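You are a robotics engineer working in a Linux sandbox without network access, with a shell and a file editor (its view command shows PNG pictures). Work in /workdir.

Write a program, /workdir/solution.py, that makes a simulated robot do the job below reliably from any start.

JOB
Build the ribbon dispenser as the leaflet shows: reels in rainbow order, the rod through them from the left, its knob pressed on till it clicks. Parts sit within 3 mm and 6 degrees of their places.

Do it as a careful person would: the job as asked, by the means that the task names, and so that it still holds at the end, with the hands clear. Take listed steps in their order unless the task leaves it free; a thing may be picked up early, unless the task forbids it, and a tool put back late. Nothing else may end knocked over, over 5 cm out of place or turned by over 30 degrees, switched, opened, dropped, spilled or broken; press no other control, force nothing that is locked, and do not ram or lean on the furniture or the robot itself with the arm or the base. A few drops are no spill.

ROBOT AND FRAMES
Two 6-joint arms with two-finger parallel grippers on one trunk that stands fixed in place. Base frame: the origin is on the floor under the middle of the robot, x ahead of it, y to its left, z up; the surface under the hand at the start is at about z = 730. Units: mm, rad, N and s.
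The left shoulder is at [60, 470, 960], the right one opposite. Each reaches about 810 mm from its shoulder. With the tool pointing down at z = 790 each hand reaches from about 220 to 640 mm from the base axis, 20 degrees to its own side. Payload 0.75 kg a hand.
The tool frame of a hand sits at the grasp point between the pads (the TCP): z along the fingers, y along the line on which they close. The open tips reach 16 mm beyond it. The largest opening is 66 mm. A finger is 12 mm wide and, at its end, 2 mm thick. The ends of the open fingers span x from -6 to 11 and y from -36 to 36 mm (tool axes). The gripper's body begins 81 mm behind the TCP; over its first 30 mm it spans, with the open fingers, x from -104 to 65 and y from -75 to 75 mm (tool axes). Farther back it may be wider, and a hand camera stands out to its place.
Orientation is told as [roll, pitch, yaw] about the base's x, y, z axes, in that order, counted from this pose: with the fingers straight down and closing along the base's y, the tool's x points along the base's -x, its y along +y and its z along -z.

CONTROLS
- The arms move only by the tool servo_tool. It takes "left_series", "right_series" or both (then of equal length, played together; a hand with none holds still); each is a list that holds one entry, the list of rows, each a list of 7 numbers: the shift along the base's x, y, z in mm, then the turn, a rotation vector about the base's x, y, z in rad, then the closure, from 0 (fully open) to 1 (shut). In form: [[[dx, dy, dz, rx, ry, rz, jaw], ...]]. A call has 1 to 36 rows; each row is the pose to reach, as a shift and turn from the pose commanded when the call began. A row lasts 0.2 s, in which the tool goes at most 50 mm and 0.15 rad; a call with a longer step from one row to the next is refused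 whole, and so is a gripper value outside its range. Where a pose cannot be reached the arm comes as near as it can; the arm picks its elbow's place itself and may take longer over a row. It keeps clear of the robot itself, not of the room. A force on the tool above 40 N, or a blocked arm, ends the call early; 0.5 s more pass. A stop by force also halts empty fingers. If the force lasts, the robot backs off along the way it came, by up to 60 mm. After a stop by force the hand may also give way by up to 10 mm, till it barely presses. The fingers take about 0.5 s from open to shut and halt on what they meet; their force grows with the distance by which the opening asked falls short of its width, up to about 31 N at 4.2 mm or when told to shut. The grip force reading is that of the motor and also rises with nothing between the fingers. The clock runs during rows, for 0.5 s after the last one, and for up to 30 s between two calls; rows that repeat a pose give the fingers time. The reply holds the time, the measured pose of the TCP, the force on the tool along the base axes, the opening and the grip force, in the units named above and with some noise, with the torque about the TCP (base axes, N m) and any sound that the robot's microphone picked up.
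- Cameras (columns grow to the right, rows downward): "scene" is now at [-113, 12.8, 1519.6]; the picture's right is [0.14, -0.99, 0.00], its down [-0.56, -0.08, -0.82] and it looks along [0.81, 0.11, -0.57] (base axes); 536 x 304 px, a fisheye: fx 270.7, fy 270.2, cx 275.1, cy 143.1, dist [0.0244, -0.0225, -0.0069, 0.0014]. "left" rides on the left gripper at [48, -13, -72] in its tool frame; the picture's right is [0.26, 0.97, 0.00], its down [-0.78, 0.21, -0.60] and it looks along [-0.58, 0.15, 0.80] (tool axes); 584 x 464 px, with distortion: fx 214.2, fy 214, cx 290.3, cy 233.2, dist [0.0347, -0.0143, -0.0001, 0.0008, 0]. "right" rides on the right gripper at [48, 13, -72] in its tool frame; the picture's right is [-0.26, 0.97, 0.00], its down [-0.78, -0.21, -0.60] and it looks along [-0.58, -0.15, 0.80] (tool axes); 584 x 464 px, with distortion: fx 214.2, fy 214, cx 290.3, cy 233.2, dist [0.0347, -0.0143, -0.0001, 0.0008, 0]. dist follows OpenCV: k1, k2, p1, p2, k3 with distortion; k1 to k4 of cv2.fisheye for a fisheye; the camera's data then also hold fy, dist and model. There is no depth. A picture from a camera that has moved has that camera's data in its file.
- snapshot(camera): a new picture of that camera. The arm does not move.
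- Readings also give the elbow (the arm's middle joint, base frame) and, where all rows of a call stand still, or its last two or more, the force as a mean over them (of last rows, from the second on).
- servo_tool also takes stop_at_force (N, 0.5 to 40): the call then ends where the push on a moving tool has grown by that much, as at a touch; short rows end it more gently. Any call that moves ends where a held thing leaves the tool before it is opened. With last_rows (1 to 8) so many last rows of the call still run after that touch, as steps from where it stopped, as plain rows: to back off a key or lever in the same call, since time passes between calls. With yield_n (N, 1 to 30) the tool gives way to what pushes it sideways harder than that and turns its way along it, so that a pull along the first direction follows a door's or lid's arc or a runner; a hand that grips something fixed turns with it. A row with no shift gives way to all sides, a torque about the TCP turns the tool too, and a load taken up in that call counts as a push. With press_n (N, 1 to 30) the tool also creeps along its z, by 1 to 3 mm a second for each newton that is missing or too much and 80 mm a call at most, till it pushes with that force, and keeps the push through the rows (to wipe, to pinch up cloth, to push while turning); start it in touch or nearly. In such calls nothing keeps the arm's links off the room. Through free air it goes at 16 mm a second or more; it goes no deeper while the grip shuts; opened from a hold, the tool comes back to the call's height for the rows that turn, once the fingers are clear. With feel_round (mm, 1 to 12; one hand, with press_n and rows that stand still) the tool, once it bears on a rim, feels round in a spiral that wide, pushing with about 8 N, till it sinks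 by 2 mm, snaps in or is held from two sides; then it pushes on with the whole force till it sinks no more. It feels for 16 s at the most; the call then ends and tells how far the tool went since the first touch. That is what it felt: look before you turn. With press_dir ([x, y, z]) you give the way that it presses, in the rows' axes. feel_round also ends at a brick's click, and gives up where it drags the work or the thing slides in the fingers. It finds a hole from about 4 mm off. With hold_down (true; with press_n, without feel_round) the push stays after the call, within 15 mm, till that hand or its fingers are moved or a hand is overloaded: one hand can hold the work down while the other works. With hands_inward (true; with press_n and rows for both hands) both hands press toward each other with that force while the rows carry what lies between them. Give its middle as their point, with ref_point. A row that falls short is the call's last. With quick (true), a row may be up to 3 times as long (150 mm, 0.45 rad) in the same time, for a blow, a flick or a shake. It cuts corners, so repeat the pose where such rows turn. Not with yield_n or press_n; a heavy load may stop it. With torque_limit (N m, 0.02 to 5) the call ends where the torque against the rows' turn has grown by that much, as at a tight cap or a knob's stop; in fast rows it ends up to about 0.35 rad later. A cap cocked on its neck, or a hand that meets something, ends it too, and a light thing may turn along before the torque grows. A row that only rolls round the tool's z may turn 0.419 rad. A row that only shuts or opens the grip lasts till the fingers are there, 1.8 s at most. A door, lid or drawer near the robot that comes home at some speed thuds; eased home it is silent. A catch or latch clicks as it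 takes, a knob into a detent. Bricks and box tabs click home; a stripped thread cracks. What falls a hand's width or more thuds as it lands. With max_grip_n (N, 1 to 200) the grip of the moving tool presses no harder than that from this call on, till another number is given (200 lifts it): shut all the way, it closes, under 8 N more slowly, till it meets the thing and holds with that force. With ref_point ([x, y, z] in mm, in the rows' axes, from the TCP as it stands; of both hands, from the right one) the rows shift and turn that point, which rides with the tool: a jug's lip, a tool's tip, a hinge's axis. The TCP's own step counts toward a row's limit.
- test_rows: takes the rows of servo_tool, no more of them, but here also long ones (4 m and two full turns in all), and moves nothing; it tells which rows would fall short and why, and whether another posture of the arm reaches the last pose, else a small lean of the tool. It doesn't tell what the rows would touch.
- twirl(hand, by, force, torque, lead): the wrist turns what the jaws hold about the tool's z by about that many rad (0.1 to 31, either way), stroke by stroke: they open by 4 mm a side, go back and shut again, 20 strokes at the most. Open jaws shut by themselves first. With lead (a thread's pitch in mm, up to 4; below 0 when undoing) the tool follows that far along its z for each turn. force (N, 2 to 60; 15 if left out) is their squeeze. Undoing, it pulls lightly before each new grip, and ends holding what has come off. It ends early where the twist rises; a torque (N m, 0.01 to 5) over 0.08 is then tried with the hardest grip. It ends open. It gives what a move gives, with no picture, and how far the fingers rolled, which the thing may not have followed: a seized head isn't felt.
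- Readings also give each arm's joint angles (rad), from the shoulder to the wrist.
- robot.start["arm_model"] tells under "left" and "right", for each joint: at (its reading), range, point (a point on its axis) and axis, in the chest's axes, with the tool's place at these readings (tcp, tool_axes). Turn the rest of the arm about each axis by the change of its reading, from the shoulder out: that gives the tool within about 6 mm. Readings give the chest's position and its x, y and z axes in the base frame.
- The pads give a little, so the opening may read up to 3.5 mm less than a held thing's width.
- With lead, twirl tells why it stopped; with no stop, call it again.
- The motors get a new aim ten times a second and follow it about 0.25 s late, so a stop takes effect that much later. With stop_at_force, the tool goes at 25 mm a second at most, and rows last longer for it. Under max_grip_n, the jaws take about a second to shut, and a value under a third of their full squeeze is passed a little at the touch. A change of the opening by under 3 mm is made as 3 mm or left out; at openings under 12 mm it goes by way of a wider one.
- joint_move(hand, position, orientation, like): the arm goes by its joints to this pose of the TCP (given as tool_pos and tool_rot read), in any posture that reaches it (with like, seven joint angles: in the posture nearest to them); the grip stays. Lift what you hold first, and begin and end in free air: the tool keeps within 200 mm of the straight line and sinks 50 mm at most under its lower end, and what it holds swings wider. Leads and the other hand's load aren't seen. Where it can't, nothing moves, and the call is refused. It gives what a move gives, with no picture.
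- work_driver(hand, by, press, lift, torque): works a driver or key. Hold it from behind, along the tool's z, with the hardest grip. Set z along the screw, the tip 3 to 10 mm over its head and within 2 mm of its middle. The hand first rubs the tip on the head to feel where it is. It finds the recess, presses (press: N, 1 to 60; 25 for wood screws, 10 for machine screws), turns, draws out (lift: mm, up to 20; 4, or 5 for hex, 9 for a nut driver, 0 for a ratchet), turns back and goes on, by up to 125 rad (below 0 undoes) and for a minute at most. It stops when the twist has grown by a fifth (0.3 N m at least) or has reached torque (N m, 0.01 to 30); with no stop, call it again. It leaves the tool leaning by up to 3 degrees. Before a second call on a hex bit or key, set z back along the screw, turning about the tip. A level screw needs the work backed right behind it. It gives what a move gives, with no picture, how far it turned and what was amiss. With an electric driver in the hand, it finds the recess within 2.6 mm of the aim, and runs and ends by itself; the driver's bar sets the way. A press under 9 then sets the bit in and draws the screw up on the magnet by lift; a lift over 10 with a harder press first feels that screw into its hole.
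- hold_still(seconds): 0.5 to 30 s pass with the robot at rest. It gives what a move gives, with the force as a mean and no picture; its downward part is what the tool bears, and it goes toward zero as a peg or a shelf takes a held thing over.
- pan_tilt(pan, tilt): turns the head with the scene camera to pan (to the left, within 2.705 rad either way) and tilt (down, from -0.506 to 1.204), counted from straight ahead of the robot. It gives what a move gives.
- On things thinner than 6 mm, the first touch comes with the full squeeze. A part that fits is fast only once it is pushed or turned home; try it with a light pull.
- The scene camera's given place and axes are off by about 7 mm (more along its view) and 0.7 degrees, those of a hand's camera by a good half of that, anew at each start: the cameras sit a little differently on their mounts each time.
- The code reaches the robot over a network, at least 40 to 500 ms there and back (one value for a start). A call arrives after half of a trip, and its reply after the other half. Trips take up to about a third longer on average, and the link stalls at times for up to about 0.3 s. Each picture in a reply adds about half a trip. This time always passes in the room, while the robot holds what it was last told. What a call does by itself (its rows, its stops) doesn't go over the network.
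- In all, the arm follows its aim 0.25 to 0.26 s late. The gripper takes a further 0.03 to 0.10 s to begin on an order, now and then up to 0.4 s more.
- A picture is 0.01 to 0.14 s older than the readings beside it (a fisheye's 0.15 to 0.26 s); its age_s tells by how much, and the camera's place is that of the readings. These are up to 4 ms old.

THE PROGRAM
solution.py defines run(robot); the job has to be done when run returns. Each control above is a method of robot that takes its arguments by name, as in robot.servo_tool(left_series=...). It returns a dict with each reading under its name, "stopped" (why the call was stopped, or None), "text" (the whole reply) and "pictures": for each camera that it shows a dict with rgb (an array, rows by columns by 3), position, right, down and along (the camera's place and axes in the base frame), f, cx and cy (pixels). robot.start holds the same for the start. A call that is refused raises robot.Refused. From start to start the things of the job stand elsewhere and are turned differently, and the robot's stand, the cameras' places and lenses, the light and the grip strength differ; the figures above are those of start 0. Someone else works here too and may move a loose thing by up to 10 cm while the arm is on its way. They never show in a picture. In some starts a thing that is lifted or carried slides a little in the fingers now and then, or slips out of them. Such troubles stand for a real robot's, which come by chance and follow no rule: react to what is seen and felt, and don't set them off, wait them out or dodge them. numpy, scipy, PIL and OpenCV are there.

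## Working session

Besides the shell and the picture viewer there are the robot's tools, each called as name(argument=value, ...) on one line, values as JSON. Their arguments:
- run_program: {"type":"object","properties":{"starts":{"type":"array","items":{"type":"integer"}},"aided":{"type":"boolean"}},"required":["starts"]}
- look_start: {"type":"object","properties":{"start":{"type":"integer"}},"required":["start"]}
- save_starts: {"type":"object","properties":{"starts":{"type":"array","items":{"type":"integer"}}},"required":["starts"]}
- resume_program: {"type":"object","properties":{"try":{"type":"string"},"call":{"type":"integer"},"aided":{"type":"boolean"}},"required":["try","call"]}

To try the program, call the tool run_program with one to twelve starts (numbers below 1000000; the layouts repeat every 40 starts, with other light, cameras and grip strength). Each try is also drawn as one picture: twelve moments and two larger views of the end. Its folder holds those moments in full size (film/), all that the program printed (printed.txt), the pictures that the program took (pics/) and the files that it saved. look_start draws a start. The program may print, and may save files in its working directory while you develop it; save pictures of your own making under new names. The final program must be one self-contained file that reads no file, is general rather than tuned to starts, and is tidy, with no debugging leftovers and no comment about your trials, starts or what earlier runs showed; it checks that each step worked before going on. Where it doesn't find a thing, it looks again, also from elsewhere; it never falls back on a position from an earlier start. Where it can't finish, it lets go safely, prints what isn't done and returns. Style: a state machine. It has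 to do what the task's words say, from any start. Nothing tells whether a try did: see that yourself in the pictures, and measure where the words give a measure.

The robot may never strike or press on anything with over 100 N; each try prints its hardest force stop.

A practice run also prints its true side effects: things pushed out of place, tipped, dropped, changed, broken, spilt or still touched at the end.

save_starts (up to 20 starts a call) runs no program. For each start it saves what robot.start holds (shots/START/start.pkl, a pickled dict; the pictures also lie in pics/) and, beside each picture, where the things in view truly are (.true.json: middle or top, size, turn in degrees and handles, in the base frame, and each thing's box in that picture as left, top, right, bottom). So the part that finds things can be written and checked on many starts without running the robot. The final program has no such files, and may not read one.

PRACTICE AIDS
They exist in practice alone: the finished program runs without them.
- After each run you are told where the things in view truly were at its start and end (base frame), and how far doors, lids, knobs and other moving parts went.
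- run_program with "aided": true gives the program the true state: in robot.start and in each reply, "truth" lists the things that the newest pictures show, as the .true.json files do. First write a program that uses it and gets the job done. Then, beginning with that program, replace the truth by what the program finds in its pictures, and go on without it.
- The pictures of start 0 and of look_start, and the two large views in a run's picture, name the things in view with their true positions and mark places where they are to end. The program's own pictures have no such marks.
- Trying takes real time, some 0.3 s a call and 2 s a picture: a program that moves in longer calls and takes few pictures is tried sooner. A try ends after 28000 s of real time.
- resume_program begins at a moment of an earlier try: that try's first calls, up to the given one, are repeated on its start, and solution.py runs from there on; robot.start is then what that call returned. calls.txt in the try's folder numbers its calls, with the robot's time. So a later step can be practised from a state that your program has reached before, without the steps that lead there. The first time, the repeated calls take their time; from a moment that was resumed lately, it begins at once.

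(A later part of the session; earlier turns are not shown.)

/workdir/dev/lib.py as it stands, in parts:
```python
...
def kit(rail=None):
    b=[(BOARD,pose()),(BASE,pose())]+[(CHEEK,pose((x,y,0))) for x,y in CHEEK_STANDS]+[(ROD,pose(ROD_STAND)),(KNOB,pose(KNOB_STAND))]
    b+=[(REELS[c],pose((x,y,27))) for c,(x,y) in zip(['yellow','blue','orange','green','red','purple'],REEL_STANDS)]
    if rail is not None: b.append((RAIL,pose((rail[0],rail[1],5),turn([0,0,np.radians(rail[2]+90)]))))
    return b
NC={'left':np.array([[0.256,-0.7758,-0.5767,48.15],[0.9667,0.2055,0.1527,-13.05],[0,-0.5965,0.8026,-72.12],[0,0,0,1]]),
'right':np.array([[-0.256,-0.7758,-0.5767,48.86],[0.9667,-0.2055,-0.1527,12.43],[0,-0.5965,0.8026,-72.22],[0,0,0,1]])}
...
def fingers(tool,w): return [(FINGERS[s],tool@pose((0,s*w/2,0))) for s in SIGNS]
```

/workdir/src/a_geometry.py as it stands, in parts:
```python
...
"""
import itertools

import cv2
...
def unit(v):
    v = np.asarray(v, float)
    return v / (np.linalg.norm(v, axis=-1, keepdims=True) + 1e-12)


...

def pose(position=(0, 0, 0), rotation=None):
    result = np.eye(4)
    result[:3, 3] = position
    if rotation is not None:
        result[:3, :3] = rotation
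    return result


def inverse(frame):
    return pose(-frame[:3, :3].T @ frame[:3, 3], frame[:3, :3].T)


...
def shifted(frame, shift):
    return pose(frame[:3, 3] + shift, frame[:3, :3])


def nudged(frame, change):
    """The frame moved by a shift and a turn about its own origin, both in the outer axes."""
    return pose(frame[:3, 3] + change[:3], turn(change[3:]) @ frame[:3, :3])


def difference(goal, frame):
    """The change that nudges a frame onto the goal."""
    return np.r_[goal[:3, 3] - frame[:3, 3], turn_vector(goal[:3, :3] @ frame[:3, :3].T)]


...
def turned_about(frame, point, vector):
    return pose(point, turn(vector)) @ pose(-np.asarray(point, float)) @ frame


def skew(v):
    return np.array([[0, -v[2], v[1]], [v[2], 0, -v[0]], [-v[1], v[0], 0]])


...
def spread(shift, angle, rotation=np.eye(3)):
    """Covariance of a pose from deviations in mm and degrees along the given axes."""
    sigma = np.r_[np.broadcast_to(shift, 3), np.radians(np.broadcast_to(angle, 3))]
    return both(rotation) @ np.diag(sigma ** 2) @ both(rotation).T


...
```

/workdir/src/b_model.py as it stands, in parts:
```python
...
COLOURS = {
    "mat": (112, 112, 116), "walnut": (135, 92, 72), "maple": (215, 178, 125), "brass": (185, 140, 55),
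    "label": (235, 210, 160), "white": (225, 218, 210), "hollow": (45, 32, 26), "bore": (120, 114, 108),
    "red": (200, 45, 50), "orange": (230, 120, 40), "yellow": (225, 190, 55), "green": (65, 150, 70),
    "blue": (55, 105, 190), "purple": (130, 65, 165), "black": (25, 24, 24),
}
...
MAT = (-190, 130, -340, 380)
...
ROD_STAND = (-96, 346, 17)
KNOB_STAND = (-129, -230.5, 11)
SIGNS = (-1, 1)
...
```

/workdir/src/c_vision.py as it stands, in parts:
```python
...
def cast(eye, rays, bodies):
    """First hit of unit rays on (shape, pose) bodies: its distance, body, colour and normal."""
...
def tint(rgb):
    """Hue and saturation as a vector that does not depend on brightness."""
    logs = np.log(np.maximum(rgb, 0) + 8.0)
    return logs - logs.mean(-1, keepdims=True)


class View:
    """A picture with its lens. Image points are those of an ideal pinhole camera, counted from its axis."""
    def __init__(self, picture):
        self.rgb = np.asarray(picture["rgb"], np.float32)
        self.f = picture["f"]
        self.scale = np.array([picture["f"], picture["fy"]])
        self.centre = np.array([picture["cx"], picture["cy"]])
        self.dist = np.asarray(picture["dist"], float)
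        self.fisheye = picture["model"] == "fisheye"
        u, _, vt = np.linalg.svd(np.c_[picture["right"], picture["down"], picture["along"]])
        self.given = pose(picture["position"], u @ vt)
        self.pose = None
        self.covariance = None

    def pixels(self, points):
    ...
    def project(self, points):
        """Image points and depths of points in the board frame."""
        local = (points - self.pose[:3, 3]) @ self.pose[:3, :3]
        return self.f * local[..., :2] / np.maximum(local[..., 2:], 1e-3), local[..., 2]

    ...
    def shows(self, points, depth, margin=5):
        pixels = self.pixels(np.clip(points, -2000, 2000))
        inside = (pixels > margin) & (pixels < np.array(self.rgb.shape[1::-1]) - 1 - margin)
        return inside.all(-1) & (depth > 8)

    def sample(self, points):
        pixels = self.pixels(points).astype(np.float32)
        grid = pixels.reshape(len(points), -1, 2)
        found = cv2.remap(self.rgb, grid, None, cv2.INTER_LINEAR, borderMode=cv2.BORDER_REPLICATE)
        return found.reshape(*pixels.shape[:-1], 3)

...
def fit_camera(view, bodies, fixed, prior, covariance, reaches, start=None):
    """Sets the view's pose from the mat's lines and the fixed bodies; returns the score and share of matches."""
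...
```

```bash
cd /workdir; cat > src/e_arm.py <<'E'


# ---------------------------------------------------------------- the arms

UPPER_ARM, ELBOW_OFFSET = np.hypot(300, 59.55), np.arctan2(59.55, 300)
FOREARM, HAND_LENGTH, WRIST_REACH = 300.0, 199.8, 597.0
JOINT_RANGE = np.array([[-3.0, -1.7, 0.3, -2.95, 0.15, -2.95], [3.0, 1.2, 3.0, 2.95, 2.1, 2.95]])
FINGERS_DOWN = np.diag([-1.0, 1.0, -1.0])
FULL_OPENING = 66.0


class Interrupted(Exception):
    """A step went another way than planned."""


def about_y(angle):
    c, s = np.cos(angle), np.sin(angle)
    return np.array([[c, 0, s], [0, 1, 0], [-s, 0, c]])


def about_z(angle):
    c, s = np.cos(angle), np.sin(angle)
    return np.array([[c, -s, 0], [s, c, 0], [0, 0, 1]])


def eased(count):
    """Shares of a way that starts and ends slowly."""
    return (1 - np.cos(np.pi * np.arange(1, count + 1) / count)) / 2


def kalman(state, covariance, rows, gaps, noise):
    gain = covariance @ rows.T @ np.linalg.inv(rows @ covariance @ rows.T + noise)
    return state + gain @ gaps, covariance - gain @ rows @ covariance


class Linkage:
    """The nominal kinematics of one arm, from its shoulder, with the elbow up."""

    def __init__(self, sense):
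        self.sense = sense

    def forward(self, q):
        """The tool's pose, and the torque of gravity on each joint in N m."""
        swivel = about_z(self.sense * q[0])
        elbow = swivel @ about_y(q[1] + ELBOW_OFFSET) @ Z * UPPER_ARM
        forearm = swivel @ about_y(q[1] + q[2])
        wrist = elbow + forearm[:, 2] * FOREARM
        rolled = forearm @ about_z(self.sense * q[3])
        axes = rolled @ about_y(q[4]) @ about_z(self.sense * q[5])
        hand, lever = 85 * axes[:, 2], skew(-Z).T * 9.81e-3
        loads = (0, swivel[:, 1] @ lever @ (1.1 * elbow + 1.9 * wrist + hand),
                 swivel[:, 1] @ lever @ (1.9 * (wrist - elbow) + hand),
                 self.sense * forearm[:, 2] @ lever @ hand, rolled[:, 1] @ lever @ hand, 0)
        return pose(wrist + axes[:, 2] * HAND_LENGTH, axes), np.array(loads)

    def backward(self, tool):
        """Joint angles for a tool pose, and by how much it lies beyond the reach."""
        wrist = tool[:3, 3] - tool[:3, 2] * HAND_LENGTH
        length = np.linalg.norm(wrist)
        span = np.clip(length, 120, WRIST_REACH)
        inner = np.arccos((UPPER_ARM ** 2 + span ** 2 - FOREARM ** 2) / (2 * UPPER_ARM * span))
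        bend = np.arccos((span ** 2 - UPPER_ARM ** 2 - FOREARM ** 2) / (2 * UPPER_ARM * FOREARM))
        heading, lean = np.arctan2(wrist[1], wrist[0]), np.arccos(wrist[2] / length) - inner
        m = (about_z(heading) @ about_y(lean + bend)).T @ tool[:3, :3]
        q = np.array([self.sense * heading, lean - ELBOW_OFFSET, bend + ELBOW_OFFSET,
                      self.sense * np.arctan2(m[1, 2], m[0, 2]), np.arccos(np.clip(m[2, 2], -1, 1)),
                      self.sense * np.arctan2(m[2, 1], -m[2, 0])])
        return q, abs(length - span)


class Friction:
    """Learns how far each joint rests from its command, by its load and the way it last moved."""

    def __init__(self):
        self.weights = 1e-3 * np.array([[0, 0, 2.5, 0], [0, -1.5, 3, 1.1], [0, -1.3, 2, 0.8]] + [[0, 0, 3.5, 0]] * 3)
        sigmas = [[1.5, 0, 1.5, 0], [4, 1.0, 3, 0.4], [4, 1.2, 2, 0.4]] + [[2, 6, 1.5, 1]] * 3
        self.doubts = [np.diag(1e-6 * np.square(sigma)) for sigma in sigmas]

    @staticmethod
    def features(loads, ways):
        return np.c_[np.ones(6), loads, ways, ways * np.abs(loads)]

    def lead(self, loads, ways):
        return (self.weights * self.features(loads, ways)).sum(1)

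    def learn(self, loads, ways, leads):
        for j in np.flatnonzero(ways):
            row = self.features(loads, ways)[j]
            gap = np.clip(leads[j] - row @ self.weights[j], -0.015, 0.015)
            drifted = self.doubts[j] + np.diag([2e-7, 0, 5e-8, 0])
            self.weights[j], self.doubts[j] = kalman(self.weights[j], drifted, row[None], np.array([gap]), 8e-6)


class Arm:
    """One arm with its hand and camera.

    Its errors (shoulder pose, joint offsets, sag, camera mount) are estimated from located pictures,
    so that tool poses can be read and asked for in the board frame."""

    def __init__(self, robot, name):
        self.robot, self.name = robot, name
        self.side = 1 if name == "left" else -1
        self.linkage, self.friction = Linkage(-self.side), Friction()
        start = robot.start
        chest = pose(start["chest position"], nearest_rotation(np.transpose(start["chest axes"])))
        self.shoulder = chest @ pose(start["arm_model"][name]["point"][1])
        self.mount = inverse(self.read_pose(start)) @ View(start["pictures"][name]).given
        self.opening = FULL_OPENING
        self.held = None
        self.read(start)
        self.command, self.in_step = self.angles, False
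        self.place_board(pose())

    def place_board(self, board):
        """Starts the estimate afresh from a rough pose of the board in the robot's frame."""
        self.root = inverse(board) @ self.shoulder
        self.errors = np.zeros(24)
        self.doubt = np.diag(np.square(np.r_[20, 20, 8, 0.006, 0.006, 0.03, [0.012] * 3, [0.045] * 3,
                                             0, 0.001, 0.0015, 0.008, 0.008, 0, [2.6] * 3, [0.005] * 3]))

    def read_pose(self, reply):
        axes = Rotation.from_euler("xyz", reply[self.name + "_tool_rot"]).as_matrix() @ FINGERS_DOWN
        return pose(reply[self.name + "_tool_pos"], axes)

    def read(self, reply):
        self.angles = np.delete(reply[self.name + "_joint angles"], 2)
        self.width = reply[self.name + "_gripper_width"]

    def tool(self, q=None, errors=None):
        """The true tool pose at the given joint readings."""
        q, errors = self.angles if q is None else q, self.errors if errors is None else errors
        true = q + errors[6:12] + errors[12:18] * self.linkage.forward(q)[1]
        return nudged(self.root, errors[:6]) @ self.linkage.forward(true)[0]

    def lens(self, errors=None):
        """The camera's pose on the tool."""
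        return nudged(self.mount, (self.errors if errors is None else errors)[18:])

    def joints(self, tool, nearly=False):
        """Joint readings for a true tool pose: None where it is out of reach, unless nearly will do."""
        true, beyond = self.linkage.backward(inverse(nudged(self.root, self.errors[:6])) @ tool)
        if beyond > 0 and not nearly:
            return None
        q = true - self.errors[6:12] - self.errors[12:18] * self.linkage.forward(true)[1]
        within = np.clip(q, *JOINT_RANGE)
        return within if nearly or (within == q).all() else None

    def expected_camera(self, q, errors):
        """The camera's pose, how it changes with the errors, and the noise that the readings give it."""
        camera = self.tool(q, errors) @ self.lens(errors)
        rows = np.array([difference(self.tool(q, errors + step) @ self.lens(errors + step), camera) / 1e-4
                         for step in 1e-4 * np.eye(len(errors))]).T
        return camera, rows, rows[:, 6:12] @ rows[:, 6:12].T * 0.0007 ** 2 + spread(0.15, 0.04)

    def snapshot(self):
        """A new picture, with the camera pose expected for it and the covariance of that."""
        view = View(self.robot.snapshot(camera=self.name)["pictures"][self.name])
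        view.angles = self.linkage.backward(inverse(self.shoulder) @ view.given @ inverse(self.mount))[0]
        if np.abs(view.angles - self.angles).max() > 0.03:
            view.angles = self.angles
        self.doubt[6:12, 6:12] += np.eye(6) * 0.0003 ** 2
        camera, rows, noise = self.expected_camera(view.angles, self.errors)
        return view, camera, rows @ self.doubt @ rows.T + noise

    def calibrate(self, view):
        """Improves the estimate of the arm's errors with a located view."""
        errors = self.errors
        for _ in range(3):
            camera, rows, noise = self.expected_camera(view.angles, errors)
            gaps = difference(view.pose, camera) + rows @ (errors - self.errors)
            errors, doubt = kalman(self.errors, self.doubt, rows, gaps, noise + 6 * view.covariance)
        self.errors, self.doubt = errors, doubt

    def line(self, goals, pace, start=None):
        """Joint path along straight lines through tool poses, at the given mm a row."""
        path, frame = [], self.tool() if start is None else start
        for goal in goals:
            change = difference(goal, frame)
            length = max(np.linalg.norm(change[:3]), 300 * np.linalg.norm(change[3:]))
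            shares = eased(int(np.ceil(1.4 * length / pace + 1e-6)))
            path += [self.joints(nudged(frame, share * change), nearly=True) for share in shares]
            frame = goal
        return path

    def swing(self, first, last):
        """Joint path straight through joint space."""
        length = np.abs((last - first) * [14, 14, 10, 7, 7, 7]).sum()
        return [first + share * (last - first) for share in eased(int(length) + 2)]

    def commands(self, path):
        """Joint commands that make the readings follow a path in spite of friction and gravity."""
        anchor, ways, result = self.angles, np.zeros(6), []
        for q in path:
            moves = np.abs(q - anchor) > 0.0015
            ways = np.where(moves, np.sign(q - anchor), ways)
            anchor = np.where(moves | (ways * (q - anchor) > 0), q, anchor)
            result.append(anchor + self.friction.lead(self.linkage.forward(anchor)[1], ways))
        self.ways = ways
        return result

    def commanded_pose(self, command):
        return self.shoulder @ self.linkage.forward(command)[0]

    def rows(self, commands):
        origin = self.commanded_pose(self.command)
        closure = 1 - self.opening / FULL_OPENING
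        return [[*difference(self.commanded_pose(q), origin).tolist(), float(closure)] for q in commands]

    def lose_step(self):
        """The controller changed the command itself; it is guessed until the next absolute move."""
        self.command = self.angles + self.friction.lead(self.linkage.forward(self.angles)[1], np.zeros(6))
        self.in_step = False

    def get_in_step(self):
        """In free air: an absolute move on the spot, after which the command is known again."""
        if not self.in_step:
            self.lose_step()
            goal = self.commanded_pose(self.command)
            angles = Rotation.from_matrix(goal[:3, :3] @ FINGERS_DOWN).as_euler("xyz")
            self.read(self.robot.joint_move(hand=self.name, position=goal[:3, 3].tolist(), orientation=angles.tolist(),
                                            like=np.insert(self.angles, 2, 0).tolist()))
            self.in_step = True

    def follow(self, path, free=True):
        """Moves along a joint path. In free air the outcome also teaches the friction model."""
        before = path[max(len(path) - 5, 0)] if len(path) > 5 else self.angles
        drive({self: self.commands(path)})
        if free and self.in_step:
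            moved = self.ways * (self.angles - before) > 0.003
            self.friction.learn(self.linkage.forward(self.angles)[1], self.ways * moved, self.command - self.angles)

    def move(self, *goals, pace=12.0, free=True):
        self.follow(self.line(goals, pace), free)

    def set_opening(self, opening):
        self.opening = opening
        drive({self: [self.command]})


def drive(commands, **options):
    """Plays each arm's joint commands together, in rows and calls of the size that the controller takes."""
    arms = list(commands)
    steps = [np.array([arm.command for arm in arms])]
    for goal in map(np.array, zip(*commands.values())):
        last = steps[-1]
        changes = [difference(arm.commanded_pose(b), arm.commanded_pose(a)) for arm, a, b in zip(arms, last, goal)]
        size = max(max(np.linalg.norm(c[:3]) / 42, np.linalg.norm(c[3:]) / 0.125) for c in changes)
        steps += list(np.linspace(last, goal, int(size) + 2)[1:])
    steps.append(steps[-1])
    for first in range(1, len(steps), 36):
        part = np.array(steps[first:first + 36])
        series = {arm.name + "_series": [arm.rows(part[:, i])] for i, arm in enumerate(arms)}
        reply = arms[0].robot.servo_tool(**series, **options)
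        halted = reply["stopped"] or "out of reach" in reply["text"]
        for i, arm in enumerate(arms):
            arm.read(reply)
            arm.command = part[-1, i]
            if halted:
                arm.lose_step()
        if halted:
            raise Interrupted(reply["stopped"] or "a pose was out of reach")
E
python3 - <<'E'
s=open('/workdir/src/a_geometry.py').read()
s=s.replace('''def pose(position''','''def nearest_rotation(matrix):
    u, _, vt = np.linalg.svd(matrix)
    return u @ vt


def pose(position''')
open('/workdir/src/a_geometry.py','w').write(s)
s=open('/workdir/src/c_vision.py').read()
s=s.replace('''        u, _, vt = np.linalg.svd(np.c_[picture["right"], picture["down"], picture["along"]])
        self.given = pose(picture["position"], u @ vt)
        self.pose = None
        self.covariance = None
''','''        axes = nearest_rotation(np.c_[picture["right"], picture["down"], picture["along"]])
        self.given = pose(picture["position"], axes)
        self.pose = self.covariance = self.angles = None
''')
open('/workdir/src/c_vision.py','w').write(s)
E
cd dev; cat > t8.py <<'E'
from lib import *
class R: pass
E=[];M=[]
for s in range(40):
    r=R(); r.start=pickle.load(open(f'/workdir/shots/{s}/start.pkl','rb'))
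    for h in('left','right'):
        a=Arm(r,h); E.append(difference(a.tool(),a.read_pose(r.start))*[1,1,1,1e3,1e3,1e3]); M.append(difference(a.mount,NC[h])*[1,1,1,1e3,1e3,1e3])
        assert np.abs(a.joints(a.tool(),True)-a.angles).max()<1e-6 or print(s,h,a.angles) is None
    if s<5: print(r.start['chest position'],a.linkage.forward(a.angles)[1])
E=np.array(E);M=np.array(M)
for k in(0,1): print(E[k::2].mean(0),E[k::2].std(0),M[k::2].mean(0),M[k::2].std(0))
t=time.time(); [a.joints(a.tool()) for i in range(100)]; print(time.time()-t)
E
python3 t8.py
```

```text
[0.1, -0.0, 960.1] [ 0.    7.42  5.5  -0.   -0.01  0.  ]
[0.1, 0.0, 959.9] [ 0.    8.12  5.57 -0.   -0.02  0.  ]
[-0.2, 0.2, 960.0] [ 0.    6.01  5.58 -0.   -0.01  0.  ]
[0.1, 0.2, 960.0] [ 0.    7.78  5.54  0.   -0.01  0.  ]
[-0.2, -0.0, 960.1] [ 0.    6.66  5.51 -0.   -0.01  0.  ]
16 left [1.   0.89 0.28 0.   1.99 1.  ]
27 left [1.11 0.79 0.3  0.   2.06 1.11]
39 left [1.11 0.74 0.39 0.   2.01 1.11]
[-0.04  0.04 -0.04 -0.05  0.78 -0.85] [0.3  0.24 0.37 1.14 0.88 0.99] [-0.    0.   -0.   -0.06  0.01 -0.01] [0.26 0.13 0.22 1.02 1.21 0.95]
[-0.08 -0.01 -0.18 -0.26  0.95  0.55] [0.23 0.25 0.31 0.87 1.   0.99] [-0.    0.   -0.    0.1  -0.   -0.08] [0.15 0.15 0.13 1.28 0.92 1.05]
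0.0221860408782959
```

```bash
cd /workdir; python3 - <<'E'
s=open('/workdir/src/e_arm.py').read()
s=s.replace('''    def backward(self, tool):''','''    def backward(self, tool, reach=WRIST_REACH):''').replace("np.clip(length, 120, WRIST_REACH)","np.clip(length, 120, reach)")
s=s.replace('''        view.angles = self.linkage.backward(inverse(self.shoulder) @ view.given @ inverse(self.mount))[0]
''','''        read = inverse(self.shoulder) @ view.given @ inverse(self.mount)
        view.angles = self.linkage.backward(read, UPPER_ARM + FOREARM - 0.1)[0]
''')
open('/workdir/src/e_arm.py','w').write(s)
E
cat > src/d_search.py <<'E'


# ---------------------------------------------------------------- searching

def softened(view, sigma):
    """A copy of the view with a blurred picture."""
    result = copy.copy(view)
    result.rgb = cv2.GaussianBlur(view.rgb, (0, 0), sigma)
    return result


def correlation(a, b, valid):
    count = valid.sum(-1, keepdims=True) + 1e-9
    a, b = ((v - (v * valid).sum(-1, keepdims=True) / count) * valid for v in (a, b))
    return (a * b).sum(-1) / np.sqrt((a * a).sum(-1) * (b * b).sum(-1) + 1e-9)


def match_board(view, camera, bodies, shifts, yaws, grain):
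    """Slides the kit's pattern of colour and light over the picture; gives the best camera pose and its match."""
    eye = camera[:3, 3]
    ground = np.array(list(itertools.product(np.arange(MAT[0] - 30, MAT[1] + 31, grain),
                                             np.arange(MAT[2] - 30, MAT[3] + 31, grain), [-6.0])))
    rays = unit(ground - eye)
    distance, which, colour, _ = cast(eye, rays, bodies)
    points = np.where(which[:, None] < 0, ground, eye + rays * np.nan_to_num(distance, posinf=0)[:, None])
    mat, table = (colour == COLOURS["mat"]).all(1), which < 0
    chroma = np.minimum(np.linalg.norm(tint(colour), axis=1), 0.8) * ~table
    soft = softened(view, 0.4 * grain * view.f / np.linalg.norm(eye))
    results = []
    for yaw, group in itertools.product(yaws, np.array_split(shifts, len(shifts) // 200 + 1)):
        soft.pose = turned_about(camera, eye, yaw * Z)
        spots, depth = soft.project(points - group[:, None])
        seen = soft.sample(spots)
        valid = soft.shows(spots, depth) & (seen.max(2) > 45)
        hues, ground_seen = tint(seen), (valid & mat)[..., None]
        hues -= (hues * ground_seen).sum(1, keepdims=True) / (ground_seen.sum(1, keepdims=True) + 1e-9)
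        scores = (0.75 * correlation(np.minimum(np.linalg.norm(hues, axis=2), 0.6), chroma, valid & ~table)
                  + 0.25 * correlation(np.log(seen.mean(2) + 8), table, valid & (mat | table)))
        scores *= np.minimum(valid.mean(1) / 0.4, 1)
        results.append((scores.max(), shifted(soft.pose, group[scores.argmax()])))
    return max(results, key=lambda result: result[0])[::-1]


def lattice(half_x, half_y, step):
    return np.array(list(itertools.product(np.arange(-half_x, half_x + 0.1, step),
                                           np.arange(-half_y, half_y + 0.1, step), [0.0])))


def find_board(view, bodies):
    """The board's rough pose in the robot's frame from a head picture, and how well it matches."""
    camera = shifted(view.given, -np.array([450, 0, TABLE_HEIGHT + 6]))
    camera, _ = match_board(view, camera, bodies, lattice(180, 288, 18), [0], 16)
    camera, match = match_board(view, camera, bodies, lattice(18, 18, 6), np.radians([-8, -4, 0, 4, 8]), 10)
    return view.given @ inverse(camera), match


def locate(view, bodies, fixed, prior, covariance):
    """Fits the view's pose, from several starts where the prior is wide; gives the share of edges matched."""
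    reach = view.f * (np.sqrt(np.trace(covariance[:3, :3])) / max(prior[2, 3], 80) + np.sqrt(np.trace(covariance[3:, 3:])))
    wide = 3 * covariance + spread(0.8, 0.25)
    if reach < 4:
        share = fit_camera(view, bodies, fixed, prior, wide, (6, 3, 2))[1]
        if share > GOOD_SHARE:
            return share
    centre = prior
    if reach > 15:
        centre = match_board(view, prior, bodies, lattice(48, 48, 8), np.radians([-6, -3, 0, 3, 6]), 12)[0]
        centre = match_board(view, centre, bodies, lattice(6, 6, 3), np.radians([-1.5, 0, 1.5]), 7)[0]
    draws, best = np.random.default_rng(0), (0, 0, prior, covariance)
    for attempt in range(14):
        change = draws.normal(size=6) * [3, 3, 3, 0.025, 0.025, 0.02] * (attempt > 0)
        change[:3] -= np.cross(change[3:], -centre[2, 3] * Z)
        score, share = fit_camera(view, bodies, fixed, prior, wide + spread(2, 0.8), (16, 11, 7, 4, 2),
                                  nudged(centre, change))
        again = np.abs(difference(view.pose, best[2])[:3]).max() < 1
        best = max(best, (score, share, view.pose, view.covariance), key=lambda result: result[0])
        if again and best[1] > GOOD_SHARE:
            break
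    _, share, view.pose, view.covariance = best
    return share
E
python3 - <<'E'
s=open('/workdir/src/a_geometry.py').read()
s=s.replace("import itertools\n","import copy\nimport itertools\n")
open('/workdir/src/a_geometry.py','w').write(s)
s=open('/workdir/src/b_model.py').read()
s=s.replace("MAT = (","TABLE_HEIGHT = 730.0\nMAT = (",1)
s=s.replace("KNOB_STAND = (-129, -230.5, 11)","KNOB_STAND = (-129, -230.5, 11)")
open('/workdir/src/b_model.py','w').write(s)
s=open('/workdir/src/d_search.py').read()
s=s.replace("def softened","GOOD_SHARE = 0.42\n\n\ndef softened",1)
open('/workdir/src/d_search.py','w').write(s)
E
cd dev; cat >> lib.py <<'E'
def truth(s):
    T={}
    for f in glob.glob(f'/workdir/shots/{s}/pics/*.true.json'):
        for t in json.load(open(f))['things']: T[(t['name'],tuple(t['centre']))]=t
    return list(T.values())
def origin(s): return np.array([t['centre'] for t in truth(s) if t['name']=='ribbon project board'][0])+[30,-20,-5]
class Fake:
    def __init__(s,n): s.start=pickle.load(open(f'/workdir/shots/{n}/start.pkl','rb'))
    def snapshot(s,camera): return s.start
E
cat > t9.py <<'E'
from lib import *
for s in range(int(sys.argv[1]),int(sys.argv[2])):
    r=Fake(s); O=origin(s); t=time.time(); B,m=find_board(View(r.start['pictures']['scene']),kit()); d=difference(B,pose(O))
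    o='%d %s %.0f %.2f %.1fs'%(s,d[:2].round(),np.degrees(d[5]),m,time.time()-t)
    for h in('left','right'):
        a=Arm(r,h); a.place_board(B); v,p,C=a.snapshot(); t=time.time()
        sh=locate(v,kit()+fingers(a.tool(),66),[0,1],p,C); e=difference(pose(O)@v.pose,v.given)
        o+=' | %.2f %s %s %.1fs'%(sh,e[:3].round(),np.degrees(e[3:]).round(),time.time()-t)
    print(o,flush=True)
E
export OMP_NUM_THREADS=1 OPENBLAS_NUM_THREADS=1; (python3 t9.py 0 20 > /tmp/o1 & python3 t9.py 20 40 > /tmp/o2; wait); cat /tmp/o1 /tmp/o2
```

```text
0 [10. 14.] 0 0.80 0.5s | 0.46 [-4. -4. -2.] [ 2. -3.  2.] 1.2s | 0.50 [ 4. -9.  3.] [-1.  3.  5.] 1.1s
1 [-8.  2.] 0 0.81 0.5s | 0.53 [5. 7. 6.] [ 3.  1. -0.] 1.4s | 0.58 [-2.  0.  9.] [ 2.  3. -4.] 1.8s
2 [-2.  6.] 0 0.81 0.5s | 0.42 [-7.  6. 11.] [-3.  2. -1.] 1.4s | 0.60 [ 4. -2. -1.] [-3.  1. -0.] 1.2s
3 [ 2. 10.] 0 0.63 0.5s | 0.55 [6. 6. 1.] [2. 2. 1.] 1.4s | 0.76 [-3.  4.  1.] [ 1. -0. -1.] 1.1s
4 [  2. -14.] 0 0.64 0.5s | 0.54 [ 2.  4. -2.] [ 3. -2. -3.] 1.4s | 0.60 [-3. -3.  6.] [-2.  1.  2.] 1.3s
5 [4. 4.] 0 0.81 0.5s | 0.60 [ 0. -1. -6.] [-1. -0. -2.] 1.3s | 0.13 [-6. 47. -0.] [1. 5. 5.] 2.2s
6 [8. 4.] 0 0.76 0.5s | 0.60 [ 8.  4. -8.] [1. 0. 1.] 1.0s | 0.48 [-1.  7. -3.] [ 1. -2. -2.] 1.2s
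7 [ 4. -4.] 0 0.78 0.5s | 0.36 [-6.  2. -5.] [-0. -2. -4.] 5.0s | 0.63 [ 5.  1. -2.] [-0.  1. -2.] 1.4s
8 [-2. 10.] 0 0.80 0.4s | 0.56 [ 3. -3. -1.] [ 2. -1.  1.] 1.4s | 0.41 [3. 1. 1.] [-0.  0.  1.] 4.6s
9 [-10.  36.] 0 0.73 0.5s | 0.44 [ 0. -0. -2.] [-0. -1.  1.] 1.2s | 0.04 [21.  1. -2.] [3. 1. 5.] 1.6s
10 [8. 2.] 0 0.81 0.5s | 0.64 [ 2.  2. -4.] [ 1. -2. -0.] 1.1s | 0.78 [2. 6. 1.] [ 3. -2. -4.] 1.3s
11 [ 6. -0.] 0 0.80 0.5s | 0.53 [-2. -2.  3.] [-2. -1.  1.] 1.4s | 0.58 [-1. -2. 11.] [1. 3. 0.] 1.4s
12 [6. 6.] 0 0.79 0.5s | 0.47 [3. 9. 3.] [-0.  1. -1.] 1.4s | 0.56 [ 6.  6. -1.] [-1.  1.  1.] 1.3s
13 [2. 6.] 0 0.63 0.5s | 0.58 [3. 4. 7.] [-0.  2.  2.] 1.3s | 0.56 [ 1. -1.  5.] [ 5.  1. -2.] 1.3s
14 [12. -6.] 0 0.78 0.5s | 0.54 [ 4. -1. -1.] [ 7. -3.  4.] 1.4s | 0.49 [  4.  -3. -13.] [ 1. -1.  0.] 1.2s
15 [ 8. -8.] 0 0.71 0.5s | 0.51 [-6. -0. -4.] [-4. -1. -1.] 1.4s | 0.60 [-5.  5.  3.] [-0. -2. -1.] 1.2s
16 [-8.  6.] 0 0.80 0.5s | 0.40 [2. 5. 8.] [-1.  2. -3.] 5.5s | 0.48 [-0.  3. -5.] [ 1. -2.  0.] 1.7s
17 [-4. 10.] 0 0.63 0.6s | 0.66 [ 3.  5. -1.] [ 2.  1. -3.] 1.6s | 0.70 [ 1. -2.  4.] [ 3.  1. -2.] 1.2s
18 [4. 0.] 0 0.77 0.5s | 0.54 [-16. -13.   2.] [-2. -3.  2.] 1.4s | 0.60 [ 2. -5.  6.] [1. 2. 1.] 1.4s
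19 [-8.  2.] 0 0.80 0.5s | 0.56 [11.  6.  9.] [1. 3. 4.] 1.3s | 0.53 [-8.  2.  8.] [ 4. -1.  0.] 1.6s
20 [2. 4.] 0 0.81 0.6s | 0.45 [13. 10.  2.] [ 3.  3. -2.] 1.1s | 0.48 [-1.  2. -6.] [ 1. -2. -0.] 1.3s
21 [-8. -4.] 0 0.80 0.5s | 0.51 [ -2. -10.   1.] [ 1. -2.  2.] 1.4s | 0.64 [-1.  7.  1.] [-1. -3. -0.] 1.5s
22 [-6.  6.] 0 0.77 0.6s | 0.57 [-1.  4. -6.] [ 0. -1. -2.] 1.4s | 0.65 [ 1. -2. -0.] [-0.  1. -1.] 1.3s
23 [-4. -6.] 0 0.64 0.4s | 0.61 [-5.  2.  2.] [-3. -0. -2.] 1.6s | 0.61 [-4.  0.  1.] [ 1.  1. -1.] 1.2s
24 [0. 8.] 0 0.80 0.5s | 0.47 [ 2. -5.  1.] [ 3. -3.  1.] 1.2s | 0.57 [-7.  7. -8.] [-2. -7. -1.] 1.1s
25 [-18.   8.] 0 0.78 0.5s | 0.40 [-3.  3.  4.] [-1.  2.  1.] 5.0s | 0.65 [2. 4. 4.] [ 0. -0. -2.] 1.2s
26 [-18.  -2.] 0 0.77 0.4s | 0.40 [ -5.  -8. -11.] [ 2. -6.  1.] 5.0s | 0.57 [1. 1. 5.] [0. 2. 2.] 1.4s
27 [-12.   6.] 0 0.76 0.5s | 0.43 [ 1.  5. -1.] [ 1.  1. -2.] 1.4s | 0.45 [ 1.  1. -4.] [ 0. -2. -0.] 1.3s
28 [-2.  6.] 0 0.78 0.4s | 0.43 [-5.  3. -3.] [-1. -0.  3.] 1.3s | 0.52 [2. 0. 0.] [ 3. -0. -1.] 1.3s
29 [-6. 12.] 0 0.82 0.5s | 0.46 [-1. 12.  2.] [-1.  1. -2.] 1.2s | 0.56 [ 6.  4. -2.] [-2.  0. -3.] 1.2s
30 [-4.  4.] 0 0.74 0.5s | 0.56 [-6. -0.  4.] [-0.  0.  2.] 1.2s | 0.51 [-1.  2. -7.] [ 0. -2.  0.] 1.3s
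31 [ -2. -16.] 0 0.81 0.5s | 0.53 [ 6. 12. 10.] [-0.  2. -2.] 1.2s | 0.61 [ 3.  4. -4.] [-3. -2.  1.] 1.2s
32 [18. -8.] 0 0.81 0.6s | 0.61 [6. 1. 1.] [1. 1. 0.] 1.5s | 0.60 [3. 0. 2.] [ 2. -2. -1.] 1.3s
33 [-4. -2.] 0 0.81 0.5s | 0.40 [1. 6. 1.] [ 0. -0. -1.] 4.4s | 0.43 [-3. 11.  6.] [ 4.  3. -6.] 1.3s
34 [-12.   4.] 0 0.84 0.5s | 0.49 [-1. -8.  0.] [ 1. -1.  2.] 1.4s | 0.51 [ 0.  4. -6.] [-2. -2.  0.] 1.3s
35 [  8. -12.] 0 0.63 0.5s | 0.55 [-0. -3. -3.] [ 2. -3.  0.] 1.3s | 0.60 [ 3. -2. -1.] [ 0. -0.  1.] 1.2s
36 [-16.   4.] 0 0.80 0.5s | 0.61 [-3. -3. -1.] [-1. -1. -1.] 1.4s | 0.73 [ 3. -1. -0.] [ 4.  2. -3.] 1.8s
37 [ 0. -8.] 0 0.77 0.7s | 0.48 [-1.  4.  6.] [ 1. -0. -3.] 1.6s | 0.51 [-5. -1.  7.] [ 3.  1. -1.] 1.6s
38 [14. 10.] 0 0.74 0.7s | 0.60 [-3. -0.  0.] [ 3. -1. -1.] 1.2s | 0.54 [ 8. -2. 10.] [ 1.  5. -1.] 1.2s
39 [ 8. 18.] 0 0.79 0.5s | 0.58 [-1.  9.  7.] [-5.  2. -4.] 1.2s | 0.67 [ 0. -0.  2.] [ 1. -0.  1.] 1.3s
```

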